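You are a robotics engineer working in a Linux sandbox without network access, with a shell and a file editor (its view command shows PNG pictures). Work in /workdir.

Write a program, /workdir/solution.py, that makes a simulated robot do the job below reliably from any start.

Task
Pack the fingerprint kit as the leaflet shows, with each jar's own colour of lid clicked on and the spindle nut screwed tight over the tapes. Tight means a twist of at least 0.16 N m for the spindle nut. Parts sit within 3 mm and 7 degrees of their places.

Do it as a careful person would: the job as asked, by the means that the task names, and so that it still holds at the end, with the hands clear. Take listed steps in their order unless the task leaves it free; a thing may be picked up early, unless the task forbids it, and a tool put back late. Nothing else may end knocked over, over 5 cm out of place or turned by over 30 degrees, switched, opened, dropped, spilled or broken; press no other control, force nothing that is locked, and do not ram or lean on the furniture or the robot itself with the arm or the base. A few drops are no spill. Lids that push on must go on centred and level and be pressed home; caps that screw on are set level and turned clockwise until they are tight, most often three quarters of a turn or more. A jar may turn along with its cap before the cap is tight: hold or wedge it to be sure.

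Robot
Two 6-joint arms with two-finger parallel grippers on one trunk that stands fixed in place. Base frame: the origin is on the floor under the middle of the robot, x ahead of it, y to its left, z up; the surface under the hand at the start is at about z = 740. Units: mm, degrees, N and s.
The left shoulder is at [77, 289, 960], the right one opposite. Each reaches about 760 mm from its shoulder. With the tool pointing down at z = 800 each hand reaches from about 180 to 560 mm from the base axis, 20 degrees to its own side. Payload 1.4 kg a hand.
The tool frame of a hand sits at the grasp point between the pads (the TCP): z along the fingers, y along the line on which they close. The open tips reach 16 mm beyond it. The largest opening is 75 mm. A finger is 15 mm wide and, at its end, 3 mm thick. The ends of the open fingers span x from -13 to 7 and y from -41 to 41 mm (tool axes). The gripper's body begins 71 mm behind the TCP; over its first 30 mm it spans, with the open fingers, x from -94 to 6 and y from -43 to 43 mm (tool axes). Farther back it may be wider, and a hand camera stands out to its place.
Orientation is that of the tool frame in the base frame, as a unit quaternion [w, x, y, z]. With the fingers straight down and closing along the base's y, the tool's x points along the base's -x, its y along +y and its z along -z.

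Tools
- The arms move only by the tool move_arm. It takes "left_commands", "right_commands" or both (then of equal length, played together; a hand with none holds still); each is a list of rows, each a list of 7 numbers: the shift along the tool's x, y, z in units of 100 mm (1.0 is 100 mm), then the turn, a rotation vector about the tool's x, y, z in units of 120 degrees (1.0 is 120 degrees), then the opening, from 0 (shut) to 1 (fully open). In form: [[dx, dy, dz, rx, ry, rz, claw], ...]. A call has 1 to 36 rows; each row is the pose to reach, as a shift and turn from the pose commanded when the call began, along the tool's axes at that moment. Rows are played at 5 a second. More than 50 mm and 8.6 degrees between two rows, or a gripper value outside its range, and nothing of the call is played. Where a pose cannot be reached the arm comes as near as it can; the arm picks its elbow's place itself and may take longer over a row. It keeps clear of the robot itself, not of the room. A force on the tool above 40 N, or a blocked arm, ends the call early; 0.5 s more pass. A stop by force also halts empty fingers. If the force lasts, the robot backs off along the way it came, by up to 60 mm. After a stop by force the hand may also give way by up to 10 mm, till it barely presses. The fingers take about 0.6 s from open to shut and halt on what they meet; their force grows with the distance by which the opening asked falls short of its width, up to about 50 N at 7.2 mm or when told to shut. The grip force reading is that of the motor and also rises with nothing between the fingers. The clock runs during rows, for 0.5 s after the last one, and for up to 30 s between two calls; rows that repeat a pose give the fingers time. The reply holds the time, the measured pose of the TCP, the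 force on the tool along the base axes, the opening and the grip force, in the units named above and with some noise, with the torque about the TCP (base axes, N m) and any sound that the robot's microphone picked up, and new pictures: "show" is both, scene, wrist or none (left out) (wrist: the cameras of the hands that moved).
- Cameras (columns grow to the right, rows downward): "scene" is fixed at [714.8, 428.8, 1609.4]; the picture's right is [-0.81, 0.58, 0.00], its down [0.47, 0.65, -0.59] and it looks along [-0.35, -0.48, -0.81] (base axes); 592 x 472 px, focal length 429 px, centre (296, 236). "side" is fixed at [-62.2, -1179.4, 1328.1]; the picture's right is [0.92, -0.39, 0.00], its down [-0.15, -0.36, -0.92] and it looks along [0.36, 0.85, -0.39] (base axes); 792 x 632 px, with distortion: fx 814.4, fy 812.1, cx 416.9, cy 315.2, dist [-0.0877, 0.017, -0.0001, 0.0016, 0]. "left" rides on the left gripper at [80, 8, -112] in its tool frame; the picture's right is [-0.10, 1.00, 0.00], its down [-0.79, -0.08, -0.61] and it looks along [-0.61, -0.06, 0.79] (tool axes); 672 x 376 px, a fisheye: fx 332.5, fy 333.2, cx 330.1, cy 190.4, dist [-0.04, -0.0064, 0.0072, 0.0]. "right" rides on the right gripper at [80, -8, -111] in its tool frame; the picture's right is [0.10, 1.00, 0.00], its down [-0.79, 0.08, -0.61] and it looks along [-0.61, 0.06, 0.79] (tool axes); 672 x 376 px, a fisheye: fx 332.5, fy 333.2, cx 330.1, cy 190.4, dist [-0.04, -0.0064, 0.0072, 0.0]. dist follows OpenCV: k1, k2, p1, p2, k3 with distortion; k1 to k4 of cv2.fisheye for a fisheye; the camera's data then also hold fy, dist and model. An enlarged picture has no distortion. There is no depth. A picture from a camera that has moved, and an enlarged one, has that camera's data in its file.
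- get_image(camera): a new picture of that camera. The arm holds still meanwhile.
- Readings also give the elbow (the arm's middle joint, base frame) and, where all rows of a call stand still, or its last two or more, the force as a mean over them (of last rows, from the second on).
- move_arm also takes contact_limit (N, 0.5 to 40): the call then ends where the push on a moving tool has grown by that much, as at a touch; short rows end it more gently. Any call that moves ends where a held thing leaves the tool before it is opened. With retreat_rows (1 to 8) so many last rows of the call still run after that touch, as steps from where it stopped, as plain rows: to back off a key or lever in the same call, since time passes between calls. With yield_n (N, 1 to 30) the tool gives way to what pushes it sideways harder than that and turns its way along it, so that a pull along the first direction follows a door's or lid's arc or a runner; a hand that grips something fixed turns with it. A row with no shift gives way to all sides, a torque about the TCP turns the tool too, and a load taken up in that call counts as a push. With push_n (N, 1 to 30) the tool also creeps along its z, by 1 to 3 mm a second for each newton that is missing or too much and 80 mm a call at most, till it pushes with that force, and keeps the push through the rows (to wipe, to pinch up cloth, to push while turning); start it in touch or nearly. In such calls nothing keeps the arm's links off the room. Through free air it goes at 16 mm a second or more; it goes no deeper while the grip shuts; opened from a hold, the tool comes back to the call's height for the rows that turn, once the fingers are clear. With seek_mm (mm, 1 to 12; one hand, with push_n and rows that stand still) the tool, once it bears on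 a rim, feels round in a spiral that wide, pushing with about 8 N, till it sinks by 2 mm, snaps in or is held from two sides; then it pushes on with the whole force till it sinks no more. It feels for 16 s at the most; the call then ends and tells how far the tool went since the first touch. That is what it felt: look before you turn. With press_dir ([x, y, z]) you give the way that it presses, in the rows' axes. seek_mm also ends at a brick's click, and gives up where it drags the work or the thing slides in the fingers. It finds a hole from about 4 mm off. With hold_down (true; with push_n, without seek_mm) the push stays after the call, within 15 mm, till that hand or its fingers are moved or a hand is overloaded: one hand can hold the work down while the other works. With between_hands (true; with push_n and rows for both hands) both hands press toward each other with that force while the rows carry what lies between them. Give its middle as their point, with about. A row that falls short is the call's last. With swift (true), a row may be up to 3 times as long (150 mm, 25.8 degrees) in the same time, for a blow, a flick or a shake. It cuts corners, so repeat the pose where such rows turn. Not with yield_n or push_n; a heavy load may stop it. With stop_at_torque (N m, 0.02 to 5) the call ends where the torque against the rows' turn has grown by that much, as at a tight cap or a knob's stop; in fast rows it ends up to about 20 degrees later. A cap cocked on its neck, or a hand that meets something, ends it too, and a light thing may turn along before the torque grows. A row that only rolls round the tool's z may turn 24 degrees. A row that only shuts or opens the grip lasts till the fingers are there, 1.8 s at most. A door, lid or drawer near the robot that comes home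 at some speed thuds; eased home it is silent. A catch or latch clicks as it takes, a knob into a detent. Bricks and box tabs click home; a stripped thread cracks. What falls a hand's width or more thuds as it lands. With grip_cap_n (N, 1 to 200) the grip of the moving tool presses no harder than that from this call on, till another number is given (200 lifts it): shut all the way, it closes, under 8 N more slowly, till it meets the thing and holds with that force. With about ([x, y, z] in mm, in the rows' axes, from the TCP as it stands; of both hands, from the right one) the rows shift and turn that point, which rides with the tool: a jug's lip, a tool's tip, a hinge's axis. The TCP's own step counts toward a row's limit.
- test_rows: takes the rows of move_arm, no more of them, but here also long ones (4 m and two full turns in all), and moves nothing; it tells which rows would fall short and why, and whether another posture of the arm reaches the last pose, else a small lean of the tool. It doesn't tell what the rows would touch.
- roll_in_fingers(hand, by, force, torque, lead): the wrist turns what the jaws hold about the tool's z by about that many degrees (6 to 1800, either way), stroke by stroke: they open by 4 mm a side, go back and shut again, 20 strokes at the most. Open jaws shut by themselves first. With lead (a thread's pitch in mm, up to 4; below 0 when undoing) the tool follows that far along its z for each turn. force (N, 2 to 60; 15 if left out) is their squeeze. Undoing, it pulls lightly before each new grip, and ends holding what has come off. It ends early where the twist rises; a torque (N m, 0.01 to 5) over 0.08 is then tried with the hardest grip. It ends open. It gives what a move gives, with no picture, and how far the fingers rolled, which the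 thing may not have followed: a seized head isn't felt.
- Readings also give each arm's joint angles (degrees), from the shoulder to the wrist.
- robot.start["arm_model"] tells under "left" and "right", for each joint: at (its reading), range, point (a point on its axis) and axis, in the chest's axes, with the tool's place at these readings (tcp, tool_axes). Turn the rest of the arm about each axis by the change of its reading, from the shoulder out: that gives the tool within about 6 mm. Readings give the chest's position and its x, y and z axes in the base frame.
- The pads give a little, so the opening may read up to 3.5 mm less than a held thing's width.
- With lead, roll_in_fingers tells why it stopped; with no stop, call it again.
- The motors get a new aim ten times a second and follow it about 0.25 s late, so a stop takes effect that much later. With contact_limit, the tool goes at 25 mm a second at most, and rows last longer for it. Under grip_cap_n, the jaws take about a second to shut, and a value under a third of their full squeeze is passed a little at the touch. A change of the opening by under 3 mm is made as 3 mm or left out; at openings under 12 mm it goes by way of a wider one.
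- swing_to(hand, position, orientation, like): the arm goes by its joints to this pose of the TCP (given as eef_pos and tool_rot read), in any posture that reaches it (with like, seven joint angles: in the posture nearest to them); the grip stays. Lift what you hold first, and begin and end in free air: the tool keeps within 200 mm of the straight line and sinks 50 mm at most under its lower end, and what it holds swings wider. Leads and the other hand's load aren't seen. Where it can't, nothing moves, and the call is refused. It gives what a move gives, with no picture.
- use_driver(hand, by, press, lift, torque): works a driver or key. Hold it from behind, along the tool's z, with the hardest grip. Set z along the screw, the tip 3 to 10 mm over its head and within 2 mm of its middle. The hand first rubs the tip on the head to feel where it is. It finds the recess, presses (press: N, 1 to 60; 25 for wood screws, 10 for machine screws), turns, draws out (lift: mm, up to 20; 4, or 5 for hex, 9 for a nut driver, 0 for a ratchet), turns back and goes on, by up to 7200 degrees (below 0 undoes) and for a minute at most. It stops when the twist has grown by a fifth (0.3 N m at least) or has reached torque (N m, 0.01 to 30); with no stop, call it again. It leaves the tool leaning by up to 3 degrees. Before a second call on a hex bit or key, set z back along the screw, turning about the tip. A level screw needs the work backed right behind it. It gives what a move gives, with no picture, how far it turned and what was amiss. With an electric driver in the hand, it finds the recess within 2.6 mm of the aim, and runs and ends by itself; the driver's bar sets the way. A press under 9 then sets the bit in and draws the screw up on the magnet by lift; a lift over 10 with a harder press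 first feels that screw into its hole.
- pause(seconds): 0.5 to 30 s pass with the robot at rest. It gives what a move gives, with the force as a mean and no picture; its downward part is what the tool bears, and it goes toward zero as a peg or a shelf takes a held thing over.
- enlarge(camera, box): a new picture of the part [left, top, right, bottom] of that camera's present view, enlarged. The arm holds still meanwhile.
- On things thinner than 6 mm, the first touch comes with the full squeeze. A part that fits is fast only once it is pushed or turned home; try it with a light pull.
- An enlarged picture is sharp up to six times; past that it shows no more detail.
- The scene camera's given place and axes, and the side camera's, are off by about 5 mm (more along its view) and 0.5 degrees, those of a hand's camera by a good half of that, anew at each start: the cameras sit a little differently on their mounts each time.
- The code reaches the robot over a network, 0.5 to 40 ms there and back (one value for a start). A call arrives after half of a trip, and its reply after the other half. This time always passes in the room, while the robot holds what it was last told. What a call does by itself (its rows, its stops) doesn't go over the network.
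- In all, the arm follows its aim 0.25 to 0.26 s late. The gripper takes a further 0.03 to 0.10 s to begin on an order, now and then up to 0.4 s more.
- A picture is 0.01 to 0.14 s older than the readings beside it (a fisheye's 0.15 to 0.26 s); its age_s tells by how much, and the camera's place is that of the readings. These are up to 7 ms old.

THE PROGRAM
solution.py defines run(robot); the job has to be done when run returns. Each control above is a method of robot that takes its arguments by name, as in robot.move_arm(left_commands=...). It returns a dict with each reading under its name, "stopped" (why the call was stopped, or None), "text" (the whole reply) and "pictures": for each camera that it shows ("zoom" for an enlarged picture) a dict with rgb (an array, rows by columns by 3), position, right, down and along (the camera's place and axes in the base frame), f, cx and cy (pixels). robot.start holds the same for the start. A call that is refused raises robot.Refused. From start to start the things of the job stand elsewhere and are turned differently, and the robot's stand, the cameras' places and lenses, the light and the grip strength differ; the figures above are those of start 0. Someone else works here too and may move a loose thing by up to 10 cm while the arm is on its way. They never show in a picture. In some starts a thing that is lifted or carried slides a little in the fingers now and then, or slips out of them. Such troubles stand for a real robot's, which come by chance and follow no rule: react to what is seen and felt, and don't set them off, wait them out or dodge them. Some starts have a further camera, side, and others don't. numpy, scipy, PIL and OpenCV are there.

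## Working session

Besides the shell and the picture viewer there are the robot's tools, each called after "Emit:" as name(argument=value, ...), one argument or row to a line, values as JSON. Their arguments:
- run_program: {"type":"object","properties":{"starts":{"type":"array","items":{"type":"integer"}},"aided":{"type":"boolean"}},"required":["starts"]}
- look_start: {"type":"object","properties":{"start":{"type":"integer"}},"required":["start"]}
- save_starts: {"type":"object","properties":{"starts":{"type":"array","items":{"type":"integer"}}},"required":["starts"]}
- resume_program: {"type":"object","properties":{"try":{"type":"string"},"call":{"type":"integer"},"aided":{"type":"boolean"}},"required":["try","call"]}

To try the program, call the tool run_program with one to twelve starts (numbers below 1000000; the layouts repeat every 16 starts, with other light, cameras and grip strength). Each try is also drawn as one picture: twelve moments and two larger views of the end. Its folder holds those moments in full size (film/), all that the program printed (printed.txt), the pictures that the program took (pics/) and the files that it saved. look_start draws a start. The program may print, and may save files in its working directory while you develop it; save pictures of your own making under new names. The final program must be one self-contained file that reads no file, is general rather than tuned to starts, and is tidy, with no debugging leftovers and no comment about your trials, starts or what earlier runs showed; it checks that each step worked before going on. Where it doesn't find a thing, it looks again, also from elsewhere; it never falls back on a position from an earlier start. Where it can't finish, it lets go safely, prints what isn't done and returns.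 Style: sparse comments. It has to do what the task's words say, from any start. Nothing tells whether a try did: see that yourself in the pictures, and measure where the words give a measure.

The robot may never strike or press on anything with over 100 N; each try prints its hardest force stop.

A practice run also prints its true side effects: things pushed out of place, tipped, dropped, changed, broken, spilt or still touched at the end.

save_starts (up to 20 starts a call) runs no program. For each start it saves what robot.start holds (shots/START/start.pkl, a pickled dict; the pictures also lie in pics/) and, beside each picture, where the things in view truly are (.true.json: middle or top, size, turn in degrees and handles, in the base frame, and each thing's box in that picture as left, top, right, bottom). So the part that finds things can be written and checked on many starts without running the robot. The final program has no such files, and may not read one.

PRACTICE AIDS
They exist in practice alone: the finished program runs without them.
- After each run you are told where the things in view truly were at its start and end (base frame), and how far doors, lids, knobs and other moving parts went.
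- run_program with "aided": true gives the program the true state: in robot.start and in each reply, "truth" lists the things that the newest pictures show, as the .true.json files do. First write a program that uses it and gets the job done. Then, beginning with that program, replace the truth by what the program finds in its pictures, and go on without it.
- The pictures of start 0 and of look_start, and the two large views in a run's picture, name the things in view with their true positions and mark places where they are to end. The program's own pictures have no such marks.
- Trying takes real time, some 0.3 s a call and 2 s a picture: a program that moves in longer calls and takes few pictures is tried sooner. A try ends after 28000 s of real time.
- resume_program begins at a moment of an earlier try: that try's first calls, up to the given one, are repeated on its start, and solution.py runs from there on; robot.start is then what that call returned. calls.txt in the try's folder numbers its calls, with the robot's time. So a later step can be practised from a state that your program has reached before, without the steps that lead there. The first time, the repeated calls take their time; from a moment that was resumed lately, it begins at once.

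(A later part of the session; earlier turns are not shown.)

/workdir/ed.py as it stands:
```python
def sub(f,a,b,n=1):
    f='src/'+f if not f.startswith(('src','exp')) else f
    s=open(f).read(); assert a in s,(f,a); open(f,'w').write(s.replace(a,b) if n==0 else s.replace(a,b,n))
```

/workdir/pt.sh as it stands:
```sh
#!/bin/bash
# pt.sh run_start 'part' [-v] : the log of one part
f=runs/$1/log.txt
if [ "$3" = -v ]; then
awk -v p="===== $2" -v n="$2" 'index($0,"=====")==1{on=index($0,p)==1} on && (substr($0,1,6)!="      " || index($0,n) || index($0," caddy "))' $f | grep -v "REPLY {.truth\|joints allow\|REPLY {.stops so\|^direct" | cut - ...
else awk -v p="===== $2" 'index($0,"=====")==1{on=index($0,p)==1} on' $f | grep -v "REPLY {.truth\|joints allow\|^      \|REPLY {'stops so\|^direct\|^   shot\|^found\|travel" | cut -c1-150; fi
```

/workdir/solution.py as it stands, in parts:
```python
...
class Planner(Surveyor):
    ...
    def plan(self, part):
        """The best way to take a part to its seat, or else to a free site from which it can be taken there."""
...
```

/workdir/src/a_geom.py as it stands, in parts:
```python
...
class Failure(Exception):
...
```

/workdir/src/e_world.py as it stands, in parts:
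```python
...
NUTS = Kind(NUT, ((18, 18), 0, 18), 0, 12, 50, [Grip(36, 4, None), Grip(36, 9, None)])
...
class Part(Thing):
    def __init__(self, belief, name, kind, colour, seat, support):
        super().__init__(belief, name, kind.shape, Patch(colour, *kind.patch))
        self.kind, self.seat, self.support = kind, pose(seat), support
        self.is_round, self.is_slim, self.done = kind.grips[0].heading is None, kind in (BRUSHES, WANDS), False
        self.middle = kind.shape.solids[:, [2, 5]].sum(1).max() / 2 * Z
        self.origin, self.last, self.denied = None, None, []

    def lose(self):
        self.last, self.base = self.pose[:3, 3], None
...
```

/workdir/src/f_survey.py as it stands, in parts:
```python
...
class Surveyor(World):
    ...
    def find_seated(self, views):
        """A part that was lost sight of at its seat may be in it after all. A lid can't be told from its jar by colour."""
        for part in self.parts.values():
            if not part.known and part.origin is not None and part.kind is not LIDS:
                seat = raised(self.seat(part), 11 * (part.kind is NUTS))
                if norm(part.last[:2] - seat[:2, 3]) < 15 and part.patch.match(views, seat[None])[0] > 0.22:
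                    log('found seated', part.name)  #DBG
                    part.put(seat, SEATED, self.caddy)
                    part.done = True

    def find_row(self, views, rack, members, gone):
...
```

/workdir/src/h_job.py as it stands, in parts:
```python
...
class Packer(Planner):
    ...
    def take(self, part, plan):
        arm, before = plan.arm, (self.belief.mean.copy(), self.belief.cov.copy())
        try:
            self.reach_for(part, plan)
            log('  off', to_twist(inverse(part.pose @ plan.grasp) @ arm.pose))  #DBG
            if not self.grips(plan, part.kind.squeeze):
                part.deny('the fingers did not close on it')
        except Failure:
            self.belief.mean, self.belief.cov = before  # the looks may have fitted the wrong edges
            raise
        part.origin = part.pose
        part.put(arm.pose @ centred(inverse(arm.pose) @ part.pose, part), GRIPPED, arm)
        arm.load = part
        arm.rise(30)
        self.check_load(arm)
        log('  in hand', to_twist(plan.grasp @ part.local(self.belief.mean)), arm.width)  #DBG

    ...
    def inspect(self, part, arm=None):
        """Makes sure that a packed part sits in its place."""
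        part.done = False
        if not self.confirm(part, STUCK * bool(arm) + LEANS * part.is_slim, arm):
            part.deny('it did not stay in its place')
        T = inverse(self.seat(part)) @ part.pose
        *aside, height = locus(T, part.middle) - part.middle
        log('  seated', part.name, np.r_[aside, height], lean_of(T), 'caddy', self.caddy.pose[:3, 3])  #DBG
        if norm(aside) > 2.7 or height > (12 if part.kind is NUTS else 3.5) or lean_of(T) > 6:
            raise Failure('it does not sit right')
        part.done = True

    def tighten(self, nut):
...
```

```bash
cd /workdir && cat ed.py mk.sh && python3 - <<'EOF'
from ed import sub
sub('e_world.py', "        self.origin, self.last, self.denied = None, None, []\n",
    "        self.origin, self.last, self.denied = None, None, []\n        self.proven = False  # whether a hand's camera has shown it in its seat since it was last held\n")
sub('f_survey.py', '''        """A part that was lost sight of at its seat may be in it after all. A lid can't be told from its jar by colour."""''',
    '''        """A part that was lost sight of at its seat may be in it after all. Colour is no proof, nor does it tell lid from jar."""''')
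sub('f_survey.py', "                    part.done = True\n", "                    part.done = part.proven or part.kind is NUTS\n")
sub('h_job.py', "        part.origin = part.pose\n", "        part.origin, part.proven = part.pose, False\n")
sub('h_job.py', """            raise Failure('it does not sit right')
        part.done = True
""", """            raise Failure('it does not sit right')
        part.done, part.proven = True, part.proven or bool(arm)
""")
EOF
diff -r src old/src_057; ./pt.sh 057_start190 'black cards' | tail -60
```

```text
def sub(f,a,b,n=1):
    f='src/'+f if not f.startswith(('src','exp')) else f
    s=open(f).read(); assert a in s,(f,a); open(f,'w').write(s.replace(a,b) if n==0 else s.replace(a,b,n))
#!/bin/bash
# mk.sh [-f] files... : concatenates into solution.py; -f strips the #DBG lines
python3 - "$@" <<'P'
import sys
files=sys.argv[1:];final=files[0]=='-f';out=''
for f in files[final:]:
    s=open(f).read()
    if '#MAIN\n' in s: s=s.split('#MAIN\n',1)[1]
    out+=s
if final: out=''.join(l for l in out.splitlines(True) if '#DBG' not in l)
compile(out,'solution.py','exec')
open('solution.py','w').write(out)
P
diff -r src/e_world.py old/src_057/e_world.py
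77d76
<         self.proven = False  # whether a hand's camera has shown it in its seat since it was last held
diff -r src/f_survey.py old/src_057/f_survey.py
122c122
<         """A part that was lost sight of at its seat may be in it after all. Colour is no proof, nor does it tell lid from jar."""
---
>         """A part that was lost sight of at its seat may be in it after all. A lid can't be told from its jar by colour."""
129c129
<                     part.done = part.proven or part.kind is NUTS
---
>                     part.done = True
diff -r src/h_job.py old/src_057/h_job.py
65c65
<         part.origin, part.proven = part.pose, False
---
>         part.origin = part.pose
243c243
<         part.done, part.proven = True, part.proven or bool(arm)
---
>         part.done = True
FAILURE black cards the fingers did not close on it 
gone ['black cards']
plan black cards 11.50 right Grip(width=56, tips=44, heading=0) pitch 10.00 heading 92.24 site None q [ -15.88   26.52  112.23   48.74   79.7  -107.12
  colour 0.28 share [0.33, 0.48] [120, 120]
    lower [ 0.77 -1.56  0.86] dq [-0.49  1.84  2.57 -3.97  0.    0.  ] err [ 0.13  0.18 -0.01  0.16 -0.13  0.3 ]
    DOUBT black cards right share [0.38] [0.47] merit -20.89 -8.46 [ 7.5  -8.81  0.37 -0.83 -0.62  5.6 ]
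    DOUBT black cards right+scene+side share [0.38 0.54 0.  ] [0.47 0.28 0.  ] merit -25.97 -16.98 [ 7.5  -8.8   0.37 -0.83 -0.62  5.6 ]
  colour 0.28 share [0.47, 0.28] [120, 120]
    lower [ 0.27  0.07 -0.71] dq [ 1.26  4.31  2.12 -5.9  -0.96 -4.76] err [-0.05 -0.12 -0.    0.19 -0.05 -0.17]
  off [ 0.1  -0.29  0.69  0.01  0.04  0.1 ]
  gripped 0.00
FAILURE black cards the fingers did not close on it 
gone ['black cards']
plan black cards 14.23 right Grip(width=16, tips=42, heading=90) pitch -0.00 heading 1.77 site None q [-18.96  36.15  98.41  47.47  90.52 -19.5 ]
    DOUBT black cards right share [0.53] [0.7] merit -7.59 -2.17 [-4.84  0.53  0.04  1.08  2.77  5.2 ]
    lower [ 1.33 -0.97  0.86] dq [ 0.76  0.97  3.72 -5.02  1.8   0.  ] err [ 0.14 -0.14  0.47 -0.26  0.22  0.24]
    DOUBT black cards right share [0.32] [0.45] merit -8.50 -5.68 [-2.94  2.99 -0.16 -0.04  0.05  4.1 ]
    DOUBT black cards right+scene+side share [0.31 0.19 0.  ] [0.43 0.25 0.  ] merit -21.17 -16.61 [-2.9   2.97 -0.16 -0.05  0.06  4.21]
  colour 0.57 share [0.43, 0.25] [120, 111]
    lower [ 0.04 -1.03 -0.69] dq [-0.33  2.75  4.53 -7.3   0.   -4.64] err [-0.02 -0.23  0.18 -0.09 -0.3  -0.17]
  off [ 0.05 -0.98  0.74  0.07  0.14  0.05]
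  gripped 16.00
  in hand [-0.29 -0.78  1.92  0.15  0.28  0.06] 16.00
  bring 4.27 [ 19.3   34.86 100.07  46.92  88.42  16.15]
    DOUBT black cards right share [0.43] [0.91] merit 3.14 4.80 [ -0.03 -24.04   8.38 -33.98  -0.06  -0.05]
    DOUBT black cards right+scene+side share [0.43 0.48 0.  ] [0.55 0.47 0.  ] merit -6.24 0.42 [-0.01  0.6  -3.87  1.07 -0.01 -0.04]
  align [ 1.36  0.77 45.29] 0.98 +- [0.14 0.52 0.53 0.7  0.13 0.24] force [-5.1 -2.7  0.1] cams 3
    lower [-0.48  0.55 -0.32] dq [ 0.24 -0.31  2.77 -3.56  0.    0.  ] err [-0.03  0.05 -0.17  0.14  0.15 -0.25]
    DOUBT black cards right share [0.44] [0.71] merit -4.75 4.07 [ -0.56   0.34 -11.4    0.07   0.2   -0.02]
    DOUBT black cards right+scene+side share [0.44 0.5  0.  ] [0.67 0.43 0.  ] merit -7.94 1.47 [ -0.43  -0.76 -17.07  -0.62  -0.04   0.11]
  align [ 0.39 -0.59 17.12] 0.58 +- [0.18 0.95 0.71 1.02 0.13 0.27] force [ 5.   0.5 -1.7] cams 3
    lower [-0.41 -0.32 -0.1 ] dq [-0.05  0.   -1.9   2.49  0.    0.  ] err [ 0.   -0.07  0.01 -0.1   0.    0.03]
  crept 7 24.90 [-0.33 -1.6  16.56] force 2.10
  crept 10 16.56 [-1.86 -0.    7.46] force 3.70
  crept 3 7.46 [-1.82 -0.2   7.11] force 8.40
  crept 3 7.11 [-2.04 -0.28  6.97] force 9.10
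    DOUBT black cards right share [0.55] [0.82] merit -7.34 6.79 [ 4.36 -1.09  9.45  0.28 -0.36  0.7 ]
    DOUBT black cards right+scene+side share [0.53 0.6  0.  ] [0.77 0.58 0.  ] merit 7.28 20.35 [ 4.8   0.06 13.   -0.95 -0.14 -0.93]
  seated black cards [-4.71 -0.62 12.99] 0.99 caddy [404.48 -65.52 774.14]
FAILURE black cards it does not sit right 
gone []
plan black cards 7.20 right Grip(width=56, tips=44, heading=0) pitch -0.00 heading -86.05 site None q [ 14.87  23.65 113.77  44.49  88.64 102.27]
    lower [-0.38  0.5   0.89] dq [-0.22  1.88  2.84 -4.66  0.    0.  ] err [ 0.03  0.14  0.03 -0.13  0.03 -0.05]
    BLOCKED [-20.95   0.54  10.17]
FAILURE black cards the arm was stopped on its way down 
gone []
plan black cards 9.97 left Grip(width=56, tips=44, heading=0) pitch 30.00 heading -86.02 site None q [ 54.07  53.19  63.26  33.68  73.06 -26.29]
    DOUBT black cards left share [0.01] [0.64] merit -18.77 12.30 [ 2.18  2.96  0.01  0.01  0.   -0.58]
    DOUBT black cards left+scene+side share [0.01 0.08 0.  ] [0.64 0.83 0.  ] merit -34.47 30.11 [ 2.15  2.94  0.01  0.01  0.   -0.58]
    lower [-0.37  0.29 -1.25] dq [-0.33  0.05  4.62 -4.37  0.    0.  ] err [ 0.02 -0.19  0.11 -0.24  0.13  0.12]
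    DOUBT caddy left share [0.81] [0.81] merit 17.37 18.50 [ 0.5  -1.02  0.37 -0.1  -0.02 -0.09]
    lower [-0.73 -6.09  3.03] dq [ 0.43  1.46  4.43 -6.14  0.    0.  ] err [-0.06 -0.04  0.35  0.75  1.17 -0.23]
    lower [-0.41  1.06 -0.02] dq [-0.01  0.69  0.73 -1.19  0.    0.  ] err [-0.05  0.06 -0.03 -0.26 -0.13 -0.09]
  off [ 0.9  -0.34 -0.53  0.    0.25 -0.16]
  gripped 66.40
FAILURE black cards the fingers did not close on it 
gone []
===== black cards 306.79
  colour 0.43 share [0.36, 0.33] [58, 66]
  seated black cards [ 0.52 -0.45  0.11] 0.90 caddy [404.35 -65.38 774.18]
```

```bash
cd /workdir && python3 - <<'EOF'
from ed import sub
sub('h_job.py', "        part.origin, part.proven = part.pose, False\n", "        part.origin = part.pose\n")
sub('h_job.py', "        arm, before = plan.arm, (self.belief.mean.copy(), self.belief.cov.copy())\n",
   "        arm, before, part.proven = plan.arm, (self.belief.mean.copy(), self.belief.cov.copy()), False\n")
sub('e_world.py', "since it was last held", "since it was last reached for")
EOF
./mk.sh -f src/[a-h]*.py && python3 lint.py && wc -l solution.py && cp -r src old/src_058 && cp solution.py old/final_058.py && grep -n "log(\|DBG\|pickle\|truth" solution.py; head -30 solution.py; cat st.py
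```

```text
unused: {'run': [1773], 'WOOD': [553]}
camera 752 {'picture'}
undefined: set()
[]
1783 solution.py
568:        shades = np.log(cv2.GaussianBlur(picture.rgb.astype(np.float32), (0, 0), 0.8) + 6) @ OPPONENTS
570:        cost = [(((shades - mean) / spread) ** 2).sum(-1) + 2 * np.log(spread.prod()) for mean, spread in COLOURS.reshape(-1, 2, 3)]
"""Packs the fingerprint kit. Units are mm, degrees, N and s; poses are 4x4 matrices."""
from collections import namedtuple
from contextlib import suppress

import cv2
import numpy as np
from numpy.linalg import norm
from scipy.optimize import linear_sum_assignment
from scipy.spatial.transform import Rotation

TABLE, DECK = 740.0, 774.0
SIDES = {'left': 1, 'right': -1}
X, Y, Z = np.eye(3)


class Failure(Exception):
    pass


# ---------------------------------------------------------------- geometry

def unit(v):
    return v / np.maximum(norm(v, axis=-1, keepdims=True), 1e-9)


def rotation(vector):
    v = np.radians(vector)
    angle = norm(v, axis=-1)[..., None, None]
    k = np.cross(np.eye(3), v[..., None, :])
    return np.eye(3) + np.sinc(angle / np.pi) * k + 0.5 * np.sinc(angle / (2 * np.pi)) ** 2 * (k @ k)
import sys,re,glob
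# st.py run : one line per part and start
for d in sorted(glob.glob('runs/%s_start*'%sys.argv[1]),key=lambda s:int(s.split('start')[1])):
    if len(sys.argv)>2 and d.split('start')[1] not in sys.argv[2:]: continue
    print('##',d[5:]);cur=None;out=[]
    for l in open(d+'/log.txt'):
        if l.startswith('====='):
            cur=[' '.join(l.split()[1:-1])];out.append(cur)
        elif cur is None: continue
        elif l.startswith('plan'):
            m=re.search(r'([\d.]+) (left|right) Grip\(width=([\d.]+).*pitch (-?\d+)',l);cur.append('%s%s/%.0f%s%s'%(m[2][0].upper(),m[4],float(m[1]),'e' if m[3]=='56' else '','' if 'site None' in l else '>'))
        elif l.startswith('  RIM'): cur.append('RIM')
        elif 'NOT SEEN' in l: cur.append('ns')
        elif 'since the first touch' in l: cur.append('seek')
        elif l.startswith('FAILURE'): cur.append('F(%s)'%l.split(cur[0])[-1].strip()[:24])
        elif l.startswith('strokes'): cur.append('strokes '+' '.join(l.split()[i] for i in (2,4,-1)))
        elif 'snap' in l and 'REPLY' in l: cur.append('snap')
        elif 'REPLY' in l and 'stopped' not in l and 'heard' not in l: pass
        elif 'REPLY' in l: cur.append('<%s>'%re.sub(r'stopped in row \d+ \(\w+ hand\): ','',l.split("': '")[1])[:26] if "': '" in l else '<?>')
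    for c in out:
        r=[]
        for x in c[1:]:
            if r and r[-1][0]==x: r[-1][1]+=1
            else: r.append([x,1])
        s=' '.join(x+('*%d'%n if n>1 else '') for x,n in r)
        if len(r)>1+('lid' in c[0]) or '-a' in sys.argv: print('  ',c[0]+':',s[:330])
```

Emit:
run_program(
  starts=[201,202,203,204,205,206,207,208,209,210,211,212],
)

```text
start 201: the program ran to its end; ended at 1058 s after 597 calls; force stops 0; side effects: none; picture: runs/058_start201/film.png
truly, at the start (base frame, mm): kit caddy middle [356.0, -18.0, 788.0], turned -90.0 degrees; powder jar middle [594.0, 66.0, 763.0], turned 18.0 degrees; powder jar middle [636.0, 437.0, 763.0], turned -166.0 degrees; powder jar middle [473.0, 401.0, 763.0], turned 89.0 degrees; powder brush middle [565.0, 318.0, 813.0], turned -83.0 degrees; powder brush middle [578.0, 215.0, 813.0], turned -83.0 degrees; magnetic wand middle [571.0, 266.0, 797.0], turned -83.0 degrees; card pack middle [555.0, -340.0, 781.0], turned -90.0 degrees; card pack middle [555.0, -388.0, 781.0], turned -90.0 degrees; ink box middle [555.0, -292.0, 781.0], turned -90.0 degrees; ultraviolet torch middle [404.0, -307.0, 783.0], turned 15.0 degrees; brass loupe middle [644.0, -230.0, 762.0], turned -74.0 degrees; lifting tape roll middle [341.0, -446.0, 752.0], turned 156.0 degrees; lifting tape roll middle [545.0, -172.0, 752.0], turned 99.0 degrees; jar lid middle [293.0, 252.0, 747.0], turned 33.0 degrees; jar lid middle [417.0, 212.0, 747.0], turned -21.0 degrees
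truly, at the end (base frame, mm): kit caddy middle [356.0, -19.0, 788.0], turned -90.0 degrees; powder jar middle [315.0, 107.0, 775.0], turned 6.0 degrees; powder jar middle [316.0, 42.0, 775.0], turned 139.0 degrees; powder jar middle [317.0, -24.0, 775.0], turned -14.0 degrees; powder brush middle [399.0, 79.0, 819.0], turned -90.0 degrees; powder brush middle [399.0, 121.0, 819.0], turned -91.0 degrees; magnetic wand middle [398.0, 37.0, 803.0], turned -72.0 degrees; card pack middle [317.0, -84.0, 785.0], turned -90.0 degrees; card pack middle [315.0, -122.0, 785.0], turned -91.0 degrees; ink box middle [316.0, -161.0, 785.0], turned 89.0 degrees; ultraviolet torch middle [398.0, -14.0, 795.0], turned 126.0 degrees; brass loupe middle [397.0, -72.0, 774.0], turned -69.0 degrees; lifting tape roll middle [397.0, -144.0, 786.0], turned -150.0 degrees; lifting tape roll middle [396.0, -144.0, 810.0], turned -7.0 degrees; jar lid middle [315.0, 107.0, 796.0], turned 14.0 degrees; jar lid middle [316.0, 42.0, 796.0], turned -45.0 degrees
The kit is packed.

start 202: the program ran to its end; ended at 1149 s after 665 calls; force stops 0; side effects: none; picture: runs/058_start202/film.png
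truly, at the start (base frame, mm): kit caddy middle [421.0, 106.0, 788.0], turned -173.0 degrees; powder jar middle [296.0, 258.0, 763.0], turned -178.0 degrees; powder jar middle [333.0, 367.0, 763.0], turned -168.0 degrees; powder jar middle [259.0, 370.0, 763.0], turned -109.0 degrees; powder brush middle [462.0, 388.0, 813.0], turned -93.0 degrees; powder brush middle [457.0, 284.0, 813.0], turned -93.0 degrees; magnetic wand middle [459.0, 336.0, 797.0], turned -93.0 degrees; card pack middle [510.0, -179.0, 781.0], turned -92.0 degrees; card pack middle [508.0, -227.0, 781.0], turned -92.0 degrees; ink box middle [512.0, -131.0, 781.0], turned -92.0 degrees; ultraviolet torch middle [434.0, -36.0, 783.0], turned 19.0 degrees; brass loupe middle [383.0, -230.0, 762.0], turned -169.0 degrees; lifting tape roll middle [249.0, -180.0, 752.0], turned 114.0 degrees; lifting tape roll middle [267.0, -335.0, 752.0], turned -148.0 degrees; jar lid middle [301.0, 460.0, 747.0], turned -142.0 degrees; jar lid middle [550.0, 291.0, 747.0], turned -90.0 degrees
truly, at the end (base frame, mm): kit caddy middle [420.0, 107.0, 788.0], turned -173.0 degrees; powder jar middle [539.0, 161.0, 775.0], turned -78.0 degrees; powder jar middle [474.0, 154.0, 775.0], turned 59.0 degrees; powder jar middle [410.0, 146.0, 775.0], turned -140.0 degrees; powder brush middle [523.0, 77.0, 819.0], turned -126.0 degrees; powder brush middle [564.0, 81.0, 819.0], turned -137.0 degrees; magnetic wand middle [480.0, 72.0, 803.0], turned 115.0 degrees; card pack middle [349.0, 138.0, 785.0], turned -173.0 degrees; card pack middle [312.0, 134.0, 785.0], turned -173.0 degrees; ink box middle [275.0, 129.0, 785.0], turned -174.0 degrees; ultraviolet torch middle [430.0, 65.0, 795.0], turned -16.0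 degrees; brass loupe middle [372.0, 58.0, 774.0], turned -175.0 degrees; lifting tape roll middle [301.0, 53.0, 810.0], turned 122.0 degrees; lifting tape roll middle [301.0, 53.0, 786.0], turned -134.0 degrees; jar lid middle [539.0, 161.0, 796.0], turned 159.0 degrees; jar lid middle [474.0, 154.0, 796.0], turned 163.0 degrees
white jar: it is not where it was seen
white cards: its place is out of reach
white cards: its place is out of reach
outer brush: the caddy is not where it was seen
The kit is packed.

start 203: the program ran to its end; ended at 1176 s after 649 calls; force stops 0; side effects: none; picture: runs/058_start203/film.png
truly, at the start (base frame, mm): kit caddy middle [374.0, 42.0, 788.0], turned 92.0 degrees; powder jar middle [245.0, 130.0, 763.0], turned -97.0 degrees; powder jar middle [541.0, 229.0, 763.0], turned 156.0 degrees; powder jar middle [266.0, 411.0, 763.0], turned 127.0 degrees; powder brush middle [389.0, 413.0, 813.0], turned -109.0 degrees; powder brush middle [355.0, 315.0, 813.0], turned -109.0 degrees; magnetic wand middle [372.0, 364.0, 797.0], turned -109.0 degrees; card pack middle [449.0, -326.0, 781.0], turned -90.0 degrees; card pack middle [449.0, -374.0, 781.0], turned -90.0 degrees; ink box middle [449.0, -278.0, 781.0], turned -90.0 degrees; ultraviolet torch middle [545.0, -303.0, 783.0], turned -146.0 degrees; brass loupe middle [355.0, -410.0, 762.0], turned -128.0 degrees; lifting tape roll middle [300.0, -248.0, 752.0], turned -79.0 degrees; lifting tape roll middle [233.0, -371.0, 752.0], turned -24.0 degrees; jar lid middle [261.0, 335.0, 747.0], turned -148.0 degrees; jar lid middle [349.0, 515.0, 747.0], turned -97.0 degrees
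truly, at the end (base frame, mm): kit caddy middle [374.0, 42.0, 788.0], turned 92.0 degrees; powder jar middle [419.0, -83.0, 775.0], turned -137.0 degrees; powder jar middle [416.0, -17.0, 775.0], turned 99.0 degrees; powder jar middle [413.0, 49.0, 775.0], turned 58.0 degrees; powder brush middle [338.0, -100.0, 819.0], turned -81.0 degrees; powder brush middle [336.0, -58.0, 819.0], turned -76.0 degrees; magnetic wand middle [335.0, -16.0, 803.0], turned -108.0 degrees; card pack middle [411.0, 109.0, 785.0], turned -88.0 degrees; card pack middle [410.0, 147.0, 785.0], turned 92.0 degrees; ink box middle [408.0, 185.0, 785.0], turned 92.0 degrees; ultraviolet torch middle [333.0, 35.0, 795.0], turned 0.0 degrees; brass loupe middle [329.0, 93.0, 774.0], turned -12.0 degrees; lifting tape roll middle [330.0, 165.0, 786.0], turned -53.0 degrees; lifting tape roll middle [329.0, 164.0, 810.0], turned -147.0 degrees; jar lid middle [419.0, -83.0, 796.0], turned -169.0 degrees; jar lid middle [416.0, -17.0, 796.0], turned -161.0 degrees
white lid: it is not where it was seen
The kit is packed.

start 204: the program ran to its end; ended at 2873 s after 1879 calls; force stops 0; side effects: none; picture: runs/058_start204/film.png
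truly, at the start (base frame, mm): kit caddy middle [500.0, -111.0, 788.0], turned -90.0 degrees; powder jar middle [641.0, 55.0, 763.0], turned 111.0 degrees; powder jar middle [402.0, 277.0, 763.0], turned 12.0 degrees; powder jar middle [498.0, 154.0, 763.0], turned -69.0 degrees; powder brush middle [594.0, 242.0, 813.0], turned -74.0 degrees; powder brush middle [622.0, 142.0, 813.0], turned -74.0 degrees; magnetic wand middle [608.0, 192.0, 797.0], turned -74.0 degrees; card pack middle [500.0, -405.0, 781.0], turned -93.0 degrees; card pack middle [498.0, -453.0, 781.0], turned -93.0 degrees; ink box middle [502.0, -357.0, 781.0], turned -93.0 degrees; ultraviolet torch middle [340.0, -497.0, 783.0], turned -127.0 degrees; brass loupe middle [434.0, -531.0, 762.0], turned 105.0 degrees; lifting tape roll middle [310.0, -379.0, 752.0], turned 115.0 degrees; lifting tape roll middle [336.0, -260.0, 752.0], turned 179.0 degrees; jar lid middle [429.0, 171.0, 747.0], turned -84.0 degrees; jar lid middle [283.0, 254.0, 747.0], turned 90.0 degrees
truly, at the end (base frame, mm): kit caddy middle [500.0, -111.0, 788.0], turned -90.0 degrees; powder jar middle [460.0, 15.0, 775.0], turned 99.0 degrees; powder jar middle [460.0, -51.0, 775.0], turned -154.0 degrees; powder jar middle [460.0, -115.0, 775.0], turned -95.0 degrees; powder brush middle [542.0, -13.0, 819.0], turned -102.0 degrees; powder brush middle [543.0, 28.0, 819.0], turned -82.0 degrees; magnetic wand middle [543.0, -56.0, 803.0], turned -61.0 degrees; card pack middle [437.0, -211.0, 782.0], turned -68.0 degrees; card pack middle [501.0, -453.0, 781.0], turned -92.0 degrees; ink box middle [459.0, -252.0, 785.0], turned 90.0 degrees; ultraviolet torch middle [541.0, -106.0, 795.0], turned 178.0 degrees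; brass loupe middle [541.0, -165.0, 774.0], turned -128.0 degrees; lifting tape roll middle [539.0, -237.0, 810.0], turned 49.0 degrees; lifting tape roll middle [539.0, -236.0, 786.0], turned 173.0 degrees; jar lid middle [460.0, 15.0, 796.0], turned -96.0 degrees; jar lid middle [460.0, -51.0, 796.0], turned 108.0 degrees
white cards: the arm was stopped on its way
white cards: the fingers did not close on it
white cards: the fingers did not close on it
white cards: the fingers did not close on it
white cards: the fingers did not close on it
white cards: the hand does not get to its place
white cards: it does not sit right
white cards: the fingers did not close on it
white cards: the arm was stopped on its way down
white cards: it is not where it was seen
white cards: the fingers did not close on it
white cards: the fingers did not close on it
black cards: the arm was stopped on its way down
black cards: the hand does not get to its place
black cards: the arm was stopped on its way down
black cards: the arm was stopped on its way down
black cards: the arm was stopped on its way down
black cards: the hand does not get to its place
black cards: the arm was stopped on its way down
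black cards: the arm was stopped on its way down
ink box: the arm was stopped on its way down
ink box: the arm was stopped on its way down
ink box: the hand does not get to its place
ink box: its place is out of reach
outer brush: it does not sit right
Not done: white cards, black cards

start 205: the program ran to its end; ended at 1382 s after 800 calls; force stops 0; side effects: none; picture: runs/058_start205/film.png
truly, at the start (base frame, mm): kit caddy middle [529.0, 61.0, 788.0], turned -98.0 degrees; powder jar middle [453.0, 286.0, 763.0], turned -136.0 degrees; powder jar middle [367.0, 243.0, 763.0], turned -78.0 degrees; powder jar middle [372.0, 357.0, 763.0], turned 43.0 degrees; powder brush middle [560.0, 398.0, 813.0], turned -91.0 degrees; powder brush middle [558.0, 294.0, 813.0], turned -91.0 degrees; magnetic wand middle [559.0, 346.0, 797.0], turned -91.0 degrees; card pack middle [543.0, -245.0, 781.0], turned -89.0 degrees; card pack middle [544.0, -293.0, 781.0], turned -89.0 degrees; ink box middle [542.0, -197.0, 781.0], turned -89.0 degrees; ultraviolet torch middle [393.0, -382.0, 783.0], turned -175.0 degrees; brass loupe middle [388.0, -206.0, 762.0], turned 69.0 degrees; lifting tape roll middle [367.0, -85.0, 752.0], turned 120.0 degrees; lifting tape roll middle [343.0, -315.0, 752.0], turned 63.0 degrees; jar lid middle [729.0, 479.0, 747.0], turned 79.0 degrees; jar lid middle [477.0, 446.0, 747.0], turned -119.0 degrees
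truly, at the end (base frame, mm): kit caddy middle [529.0, 61.0, 788.0], turned -98.0 degrees; powder jar middle [507.0, 190.0, 775.0], turned 178.0 degrees; powder jar middle [498.0, 125.0, 775.0], turned -175.0 degrees; powder jar middle [490.0, 61.0, 775.0], turned 116.0 degrees; powder brush middle [590.0, 194.0, 819.0], turned -115.0 degrees; powder brush middle [584.0, 152.0, 819.0], turned 22.0 degrees; magnetic wand middle [578.0, 111.0, 803.0], turned -98.0 degrees; card pack middle [480.0, 1.0, 785.0], turned -98.0 degrees; card pack middle [477.0, -37.0, 785.0], turned 83.0 degrees; ink box middle [471.0, -74.0, 785.0], turned -97.0 degrees; ultraviolet torch middle [571.0, 60.0, 795.0], turned -129.0 degrees; brass loupe middle [563.0, 4.0, 774.0], turned 121.0 degrees; lifting tape roll middle [553.0, -68.0, 786.0], turned 140.0 degrees; lifting tape roll middle [553.0, -67.0, 810.0], turned 85.0 degrees; jar lid middle [507.0, 190.0, 796.0], turned 7.0 degrees; jar lid middle [498.0, 125.0, 796.0], turned -168.0 degrees
black lid: it has swivelled too far in the fingers
black lid: its place is out of reach
lower tape: it is not where it was seen
The kit is packed.

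start 206: the program ran to its end; ended at 1010 s after 553 calls; force stops 0; side effects: none; picture: runs/058_start206/film.png
truly, at the start (base frame, mm): kit caddy middle [407.0, -65.0, 788.0], turned -86.0 degrees; powder jar middle [583.0, 180.0, 763.0], turned 176.0 degrees; powder jar middle [268.0, -43.0, 763.0], turned -11.0 degrees; powder jar middle [293.0, 204.0, 763.0], turned 49.0 degrees; powder brush middle [495.0, 262.0, 813.0], turned -90.0 degrees; powder brush middle [495.0, 158.0, 813.0], turned -90.0 degrees; magnetic wand middle [495.0, 210.0, 797.0], turned -90.0 degrees; card pack middle [479.0, -401.0, 781.0], turned -81.0 degrees; card pack middle [487.0, -449.0, 781.0], turned -81.0 degrees; ink box middle [471.0, -354.0, 781.0], turned -81.0 degrees; ultraviolet torch middle [609.0, -363.0, 783.0], turned 35.0 degrees; brass loupe middle [542.0, -160.0, 762.0], turned -95.0 degrees; lifting tape roll middle [247.0, -282.0, 752.0], turned 86.0 degrees; lifting tape roll middle [302.0, -492.0, 752.0], turned -139.0 degrees; jar lid middle [436.0, 398.0, 747.0], turned 137.0 degrees; jar lid middle [661.0, 254.0, 747.0], turned -168.0 degrees
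truly, at the end (base frame, mm): kit caddy middle [407.0, -65.0, 788.0], turned -86.0 degrees; powder jar middle [358.0, 57.0, 775.0], turned 150.0 degrees; powder jar middle [363.0, -8.0, 775.0], turned -20.0 degrees; powder jar middle [367.0, -73.0, 775.0], turned -66.0 degrees; powder brush middle [442.0, 36.0, 819.0], turned -164.0 degrees; powder brush middle [439.0, 79.0, 819.0], turned -98.0 degrees; magnetic wand middle [445.0, -6.0, 803.0], turned -165.0 degrees; card pack middle [372.0, -134.0, 785.0], turned 95.0 degrees; card pack middle [376.0, -171.0, 785.0], turned 95.0 degrees; ink box middle [378.0, -209.0, 785.0], turned 94.0 degrees; ultraviolet torch middle [448.0, -57.0, 795.0], turned 76.0 degrees; brass loupe middle [453.0, -114.0, 774.0], turned -8.0 degrees; lifting tape roll middle [457.0, -186.0, 786.0], turned 102.0 degrees; lifting tape roll middle [457.0, -186.0, 810.0], turned -64.0 degrees; jar lid middle [358.0, 57.0, 796.0], turned 81.0 degrees; jar lid middle [363.0, -8.0, 796.0], turned 160.0 degrees
The kit is packed.

start 207: the program ran to its end; ended at 1097 s after 593 calls; force stops 0; side effects: none; picture: runs/058_start207/film.png
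truly, at the start (base frame, mm): kit caddy middle [385.0, -62.0, 788.0], turned -90.0 degrees; powder jar middle [355.0, 224.0, 763.0], turned -68.0 degrees; powder jar middle [220.0, 146.0, 763.0], turned 151.0 degrees; powder jar middle [659.0, 82.0, 763.0], turned 175.0 degrees; powder brush middle [437.0, 272.0, 813.0], turned -80.0 degrees; powder brush middle [455.0, 170.0, 813.0], turned -80.0 degrees; magnetic wand middle [446.0, 221.0, 797.0], turned -80.0 degrees; card pack middle [471.0, -424.0, 781.0], turned -64.0 degrees; card pack middle [491.0, -467.0, 781.0], turned -64.0 degrees; ink box middle [450.0, -381.0, 781.0], turned -64.0 degrees; ultraviolet torch middle [277.0, -361.0, 783.0], turned -78.0 degrees; brass loupe middle [323.0, -294.0, 762.0], turned -76.0 degrees; lifting tape roll middle [524.0, -214.0, 752.0], turned 65.0 degrees; lifting tape roll middle [242.0, -241.0, 752.0], turned -74.0 degrees; jar lid middle [554.0, 70.0, 747.0], turned 131.0 degrees; jar lid middle [229.0, 280.0, 747.0], turned -158.0 degrees
truly, at the end (base frame, mm): kit caddy middle [385.0, -62.0, 788.0], turned -90.0 degrees; powder jar middle [346.0, 63.0, 775.0], turned -38.0 degrees; powder jar middle [346.0, -2.0, 775.0], turned 177.0 degrees; powder jar middle [344.0, -67.0, 775.0], turned 145.0 degrees; powder brush middle [427.0, 78.0, 819.0], turned -17.0 degrees; powder brush middle [428.0, 36.0, 819.0], turned -173.0 degrees; magnetic wand middle [428.0, -6.0, 803.0], turned 151.0 degrees; card pack middle [346.0, -128.0, 785.0], turned 90.0 degrees; card pack middle [345.0, -166.0, 785.0], turned 90.0 degrees; ink box middle [346.0, -204.0, 785.0], turned 90.0 degrees; ultraviolet torch middle [428.0, -56.0, 795.0], turned -84.0 degrees; brass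 loupe middle [427.0, -116.0, 774.0], turned -82.0 degrees; lifting tape roll middle [425.0, -187.0, 786.0], turned 71.0 degrees; lifting tape roll middle [425.0, -187.0, 810.0], turned -138.0 degrees; jar lid middle [346.0, 63.0, 796.0], turned 5.0 degrees; jar lid middle [346.0, -2.0, 796.0], turned -147.0 degrees
The kit is packed.

start 208: the program ran to its end; ended at 1211 s after 709 calls; force stops 0; side effects: none; picture: runs/058_start208/film.png
truly, at the start (base frame, mm): kit caddy middle [383.0, -36.0, 788.0], turned 5.0 degrees; powder jar middle [244.0, 143.0, 763.0], turned -52.0 degrees; powder jar middle [378.0, 354.0, 763.0], turned -165.0 degrees; powder jar middle [554.0, 276.0, 763.0], turned 99.0 degrees; powder brush middle [454.0, 245.0, 813.0], turned -94.0 degrees; powder brush middle [447.0, 141.0, 813.0], turned -94.0 degrees; magnetic wand middle [451.0, 193.0, 797.0], turned -94.0 degrees; card pack middle [407.0, -379.0, 781.0], turned -120.0 degrees; card pack middle [383.0, -421.0, 781.0], turned -120.0 degrees; ink box middle [431.0, -337.0, 781.0], turned -120.0 degrees; ultraviolet torch middle [553.0, -347.0, 783.0], turned 137.0 degrees; brass loupe middle [547.0, -223.0, 762.0], turned -136.0 degrees; lifting tape roll middle [271.0, -316.0, 752.0], turned 0.0 degrees; lifting tape roll middle [232.0, -424.0, 752.0], turned -110.0 degrees; jar lid middle [370.0, 265.0, 747.0], turned 87.0 degrees; jar lid middle [360.0, 162.0, 747.0], turned -32.0 degrees
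truly, at the end (base frame, mm): kit caddy middle [383.0, -36.0, 788.0], turned 5.0 degrees; powder jar middle [263.0, -87.0, 775.0], turned -132.0 degrees; powder jar middle [327.0, -82.0, 775.0], turned -148.0 degrees; powder jar middle [391.0, -76.0, 775.0], turned 26.0 degrees; powder brush middle [281.0, -3.0, 819.0], turned -89.0 degrees; powder brush middle [240.0, -7.0, 819.0], turned 100.0 degrees; magnetic wand middle [322.0, 1.0, 803.0], turned -96.0 degrees; card pack middle [453.0, -69.0, 785.0], turned -175.0 degrees; card pack middle [491.0, -65.0, 785.0], turned -175.0 degrees; ink box middle [528.0, -62.0, 785.0], turned -175.0 degrees; ultraviolet torch middle [374.0, 6.0, 795.0], turned -73.0 degrees; brass loupe middle [431.0, 10.0, 774.0], turned -143.0 degrees; lifting tape roll middle [504.0, 17.0, 786.0], turned 126.0 degrees; lifting tape roll middle [503.0, 15.0, 810.0], turned 90.0 degrees; jar lid middle [263.0, -87.0, 796.0], turned -28.0 degrees; jar lid middle [327.0, -82.0, 796.0], turned -45.0 degrees
red jar: it is not where it was seen
outer brush: the hand does not get to its place
The kit is packed.

start 209: the program ran to its end; ended at 992 s after 547 calls; force stops 0; side effects: none; picture: runs/058_start209/film.png
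truly, at the start (base frame, mm): kit caddy middle [486.0, 30.0, 788.0], turned -174.0 degrees; powder jar middle [376.0, 467.0, 763.0], turned 107.0 degrees; powder jar middle [467.0, 210.0, 763.0], turned 123.0 degrees; powder jar middle [324.0, 242.0, 763.0], turned -171.0 degrees; powder brush middle [546.0, 406.0, 813.0], turned -94.0 degrees; powder brush middle [539.0, 302.0, 813.0], turned -94.0 degrees; magnetic wand middle [542.0, 354.0, 797.0], turned -94.0 degrees; card pack middle [633.0, -242.0, 781.0], turned -86.0 degrees; card pack middle [636.0, -290.0, 781.0], turned -86.0 degrees; ink box middle [630.0, -194.0, 781.0], turned -86.0 degrees; ultraviolet torch middle [445.0, -322.0, 783.0], turned 72.0 degrees; brass loupe middle [473.0, -153.0, 762.0], turned -148.0 degrees; lifting tape roll middle [517.0, -280.0, 752.0], turned 11.0 degrees; lifting tape roll middle [295.0, -235.0, 752.0], turned 72.0 degrees; jar lid middle [700.0, 295.0, 747.0], turned 161.0 degrees; jar lid middle [405.0, 326.0, 747.0], turned 49.0 degrees
truly, at the end (base frame, mm): kit caddy middle [485.0, 30.0, 788.0], turned -174.0 degrees; powder jar middle [606.0, 83.0, 775.0], turned 47.0 degrees; powder jar middle [542.0, 76.0, 775.0], turned 9.0 degrees; powder jar middle [475.0, 70.0, 775.0], turned 86.0 degrees; powder brush middle [588.0, -2.0, 819.0], turned -137.0 degrees; powder brush middle [628.0, 3.0, 819.0], turned -121.0 degrees; magnetic wand middle [546.0, -6.0, 803.0], turned -132.0 degrees; card pack middle [415.0, 62.0, 785.0], turned 6.0 degrees; card pack middle [377.0, 59.0, 785.0], turned 6.0 degrees; ink box middle [340.0, 54.0, 785.0], turned 6.0 degrees; ultraviolet torch middle [495.0, -12.0, 795.0], turned -102.0 degrees; brass loupe middle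 [437.0, -18.0, 774.0], turned -166.0 degrees; lifting tape roll middle [366.0, -23.0, 810.0], turned -13.0 degrees; lifting tape roll middle [366.0, -22.0, 786.0], turned 60.0 degrees; jar lid middle [606.0, 83.0, 796.0], turned 120.0 degrees; jar lid middle [542.0, 76.0, 796.0], turned 20.0 degrees
The kit is packed.

start 210: the program ran to its end; ended at 1117 s after 632 calls; force stops 0; side effects: none; picture: runs/058_start210/film.png
truly, at the start (base frame, mm): kit caddy middle [481.0, -86.0, 788.0], turned -87.0 degrees; powder jar middle [310.0, -34.0, 763.0], turned -91.0 degrees; powder jar middle [380.0, 157.0, 763.0], turned 69.0 degrees; powder jar middle [332.0, 50.0, 763.0], turned -22.0 degrees; powder brush middle [573.0, 254.0, 813.0], turned -109.0 degrees; powder brush middle [538.0, 156.0, 813.0], turned -109.0 degrees; magnetic wand middle [556.0, 205.0, 797.0], turned -109.0 degrees; card pack middle [551.0, -418.0, 781.0], turned -88.0 degrees; card pack middle [553.0, -466.0, 781.0], turned -88.0 degrees; ink box middle [550.0, -370.0, 781.0], turned -88.0 degrees; ultraviolet torch middle [547.0, -546.0, 783.0], turned -129.0 degrees; brass loupe middle [322.0, -279.0, 762.0], turned -85.0 degrees; lifting tape roll middle [661.0, -351.0, 752.0], turned 177.0 degrees; lifting tape roll middle [452.0, -401.0, 752.0], turned 12.0 degrees; jar lid middle [629.0, 52.0, 747.0], turned -69.0 degrees; jar lid middle [295.0, 241.0, 747.0], turned -149.0 degrees
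truly, at the end (base frame, mm): kit caddy middle [481.0, -86.0, 788.0], turned -87.0 degrees; powder jar middle [435.0, 36.0, 775.0], turned -21.0 degrees; powder jar middle [438.0, -29.0, 775.0], turned -51.0 degrees; powder jar middle [442.0, -93.0, 775.0], turned -84.0 degrees; powder brush middle [516.0, 56.0, 819.0], turned -133.0 degrees; powder brush middle [519.0, 14.0, 819.0], turned -104.0 degrees; magnetic wand middle [520.0, -28.0, 803.0], turned -86.0 degrees; card pack middle [445.0, -154.0, 785.0], turned 93.0 degrees; card pack middle [446.0, -192.0, 785.0], turned 93.0 degrees; ink box middle [449.0, -231.0, 785.0], turned -87.0 degrees; ultraviolet torch middle [523.0, -80.0, 795.0], turned -78.0 degrees; brass loupe middle [527.0, -137.0, 774.0], turned 8.0 degrees; lifting tape roll middle [528.0, -210.0, 810.0], turned -173.0 degrees; lifting tape roll middle [529.0, -209.0, 786.0], turned 33.0 degrees; jar lid middle [435.0, 36.0, 796.0], turned -78.0 degrees; jar lid middle [438.0, -29.0, 796.0], turned -152.0 degrees
white cards: it has slipped out of the fingers
The kit is packed.

start 211: the program ran to its end; ended at 1040 s after 556 calls; force stops 0; side effects: none; picture: runs/058_start211/film.png
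truly, at the start (base frame, mm): kit caddy middle [361.0, -88.0, 788.0], turned -88.0 degrees; powder jar middle [317.0, 145.0, 763.0], turned 95.0 degrees; powder jar middle [225.0, 144.0, 763.0], turned 168.0 degrees; powder jar middle [329.0, 274.0, 763.0], turned 127.0 degrees; powder brush middle [460.0, 253.0, 813.0], turned -92.0 degrees; powder brush middle [457.0, 149.0, 813.0], turned -92.0 degrees; magnetic wand middle [458.0, 201.0, 797.0], turned -92.0 degrees; card pack middle [348.0, -355.0, 781.0], turned -96.0 degrees; card pack middle [343.0, -403.0, 781.0], turned -96.0 degrees; ink box middle [353.0, -307.0, 781.0], turned -96.0 degrees; ultraviolet torch middle [470.0, -303.0, 783.0], turned -88.0 degrees; brass loupe middle [196.0, -23.0, 762.0], turned 154.0 degrees; lifting tape roll middle [522.0, -390.0, 752.0], turned -91.0 degrees; lifting tape roll middle [312.0, -502.0, 752.0], turned -42.0 degrees; jar lid middle [533.0, 164.0, 747.0], turned 110.0 degrees; jar lid middle [471.0, 365.0, 747.0], turned 15.0 degrees
truly, at the end (base frame, mm): kit caddy middle [361.0, -88.0, 788.0], turned -88.0 degrees; powder jar middle [316.0, 36.0, 775.0], turned 93.0 degrees; powder jar middle [318.0, -28.0, 775.0], turned 174.0 degrees; powder jar middle [322.0, -94.0, 775.0], turned 132.0 degrees; powder brush middle [398.0, 54.0, 819.0], turned -165.0 degrees; powder brush middle [400.0, 12.0, 819.0], turned -171.0 degrees; magnetic wand middle [401.0, -30.0, 803.0], turned 111.0 degrees; card pack middle [324.0, -155.0, 785.0], turned 92.0 degrees; card pack middle [325.0, -193.0, 785.0], turned 92.0 degrees; ink box middle [326.0, -231.0, 785.0], turned -88.0 degrees; ultraviolet torch middle [403.0, -80.0, 795.0], turned -55.0 degrees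; brass loupe middle [405.0, -139.0, 774.0], turned -125.0 degrees; lifting tape roll middle [406.0, -211.0, 810.0], turned 12.0 degrees; lifting tape roll middle [407.0, -212.0, 786.0], turned 20.0 degrees; jar lid middle [316.0, 36.0, 796.0], turned -20.0 degrees; jar lid middle [318.0, -28.0, 796.0], turned -30.0 degrees
The kit is packed.

start 212: the program ran to its end; ended at 1571 s after 894 calls; force stops 0; side effects: none; picture: runs/058_start212/film.png
truly, at the start (base frame, mm): kit caddy middle [445.0, -44.0, 788.0], turned 98.0 degrees; powder jar middle [249.0, -54.0, 763.0], turned -11.0 degrees; powder jar middle [338.0, 281.0, 763.0], turned -1.0 degrees; powder jar middle [375.0, 360.0, 763.0], turned 139.0 degrees; powder brush middle [488.0, 291.0, 813.0], turned -97.0 degrees; powder brush middle [474.0, 188.0, 813.0], turned -97.0 degrees; magnetic wand middle [481.0, 240.0, 797.0], turned -97.0 degrees; card pack middle [474.0, -322.0, 781.0], turned -79.0 degrees; card pack middle [483.0, -369.0, 781.0], turned -79.0 degrees; ink box middle [465.0, -274.0, 781.0], turned -79.0 degrees; ultraviolet torch middle [321.0, -390.0, 783.0], turned 47.0 degrees; brass loupe middle [257.0, -428.0, 762.0], turned -51.0 degrees; lifting tape roll middle [274.0, -233.0, 752.0], turned 83.0 degrees; lifting tape roll middle [440.0, -457.0, 752.0], turned -123.0 degrees; jar lid middle [281.0, 24.0, 747.0], turned 48.0 degrees; jar lid middle [622.0, 404.0, 747.0], turned 101.0 degrees
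truly, at the end (base frame, mm): kit caddy middle [445.0, -45.0, 788.0], turned 98.0 degrees; powder jar middle [501.0, -162.0, 775.0], turned 44.0 degrees; powder jar middle [493.0, -99.0, 775.0], turned -52.0 degrees; powder jar middle [483.0, -34.0, 775.0], turned -26.0 degrees; powder brush middle [422.0, -188.0, 819.0], turned -149.0 degrees; powder brush middle [417.0, -148.0, 819.0], turned -136.0 degrees; magnetic wand middle [410.0, -106.0, 803.0], turned -161.0 degrees; card pack middle [475.0, 27.0, 785.0], turned 98.0 degrees; card pack middle [470.0, 64.0, 785.0], turned 97.0 degrees; ink box middle [465.0, 102.0, 785.0], turned 98.0 degrees; ultraviolet torch middle [404.0, -55.0, 795.0], turned 151.0 degrees; brass loupe middle [396.0, 3.0, 774.0], turned 107.0 degrees; lifting tape roll middle [389.0, 74.0, 786.0], turned -146.0 degrees; lifting tape roll middle [389.0, 74.0, 810.0], turned 52.0 degrees; jar lid middle [501.0, -162.0, 796.0], turned 121.0 degrees; jar lid middle [493.0, -99.0, 796.0], turned 49.0 degrees
black lid: it is not where it was seen
upper tape: the arm was stopped on its way
upper tape: it is not where it was seen
upper tape: it is not where it was seen
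upper tape: it is not where it was seen
The kit is packed.
```

```bash
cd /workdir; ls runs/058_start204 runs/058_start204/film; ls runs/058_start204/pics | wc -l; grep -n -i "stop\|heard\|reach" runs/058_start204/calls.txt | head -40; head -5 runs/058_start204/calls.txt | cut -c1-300
```

```text
runs/058_start204:
calls.txt
film
film.png
pics
printed.txt
solution.py

runs/058_start204/film:
00_0s.png
01_114s.png
02_244s.png
03_560s.png
04_896s.png
05_1256s.png
06_1561s.png
07_1809s.png
08_1949s.png
09_2084s.png
10_2435s.png
11_2873s.png
1504
1 0.8 s swing_to
2 1.5 s swing_to
3 2.2 s swing_to
4 4.7 s move_arm
5 5.4 s swing_to
```

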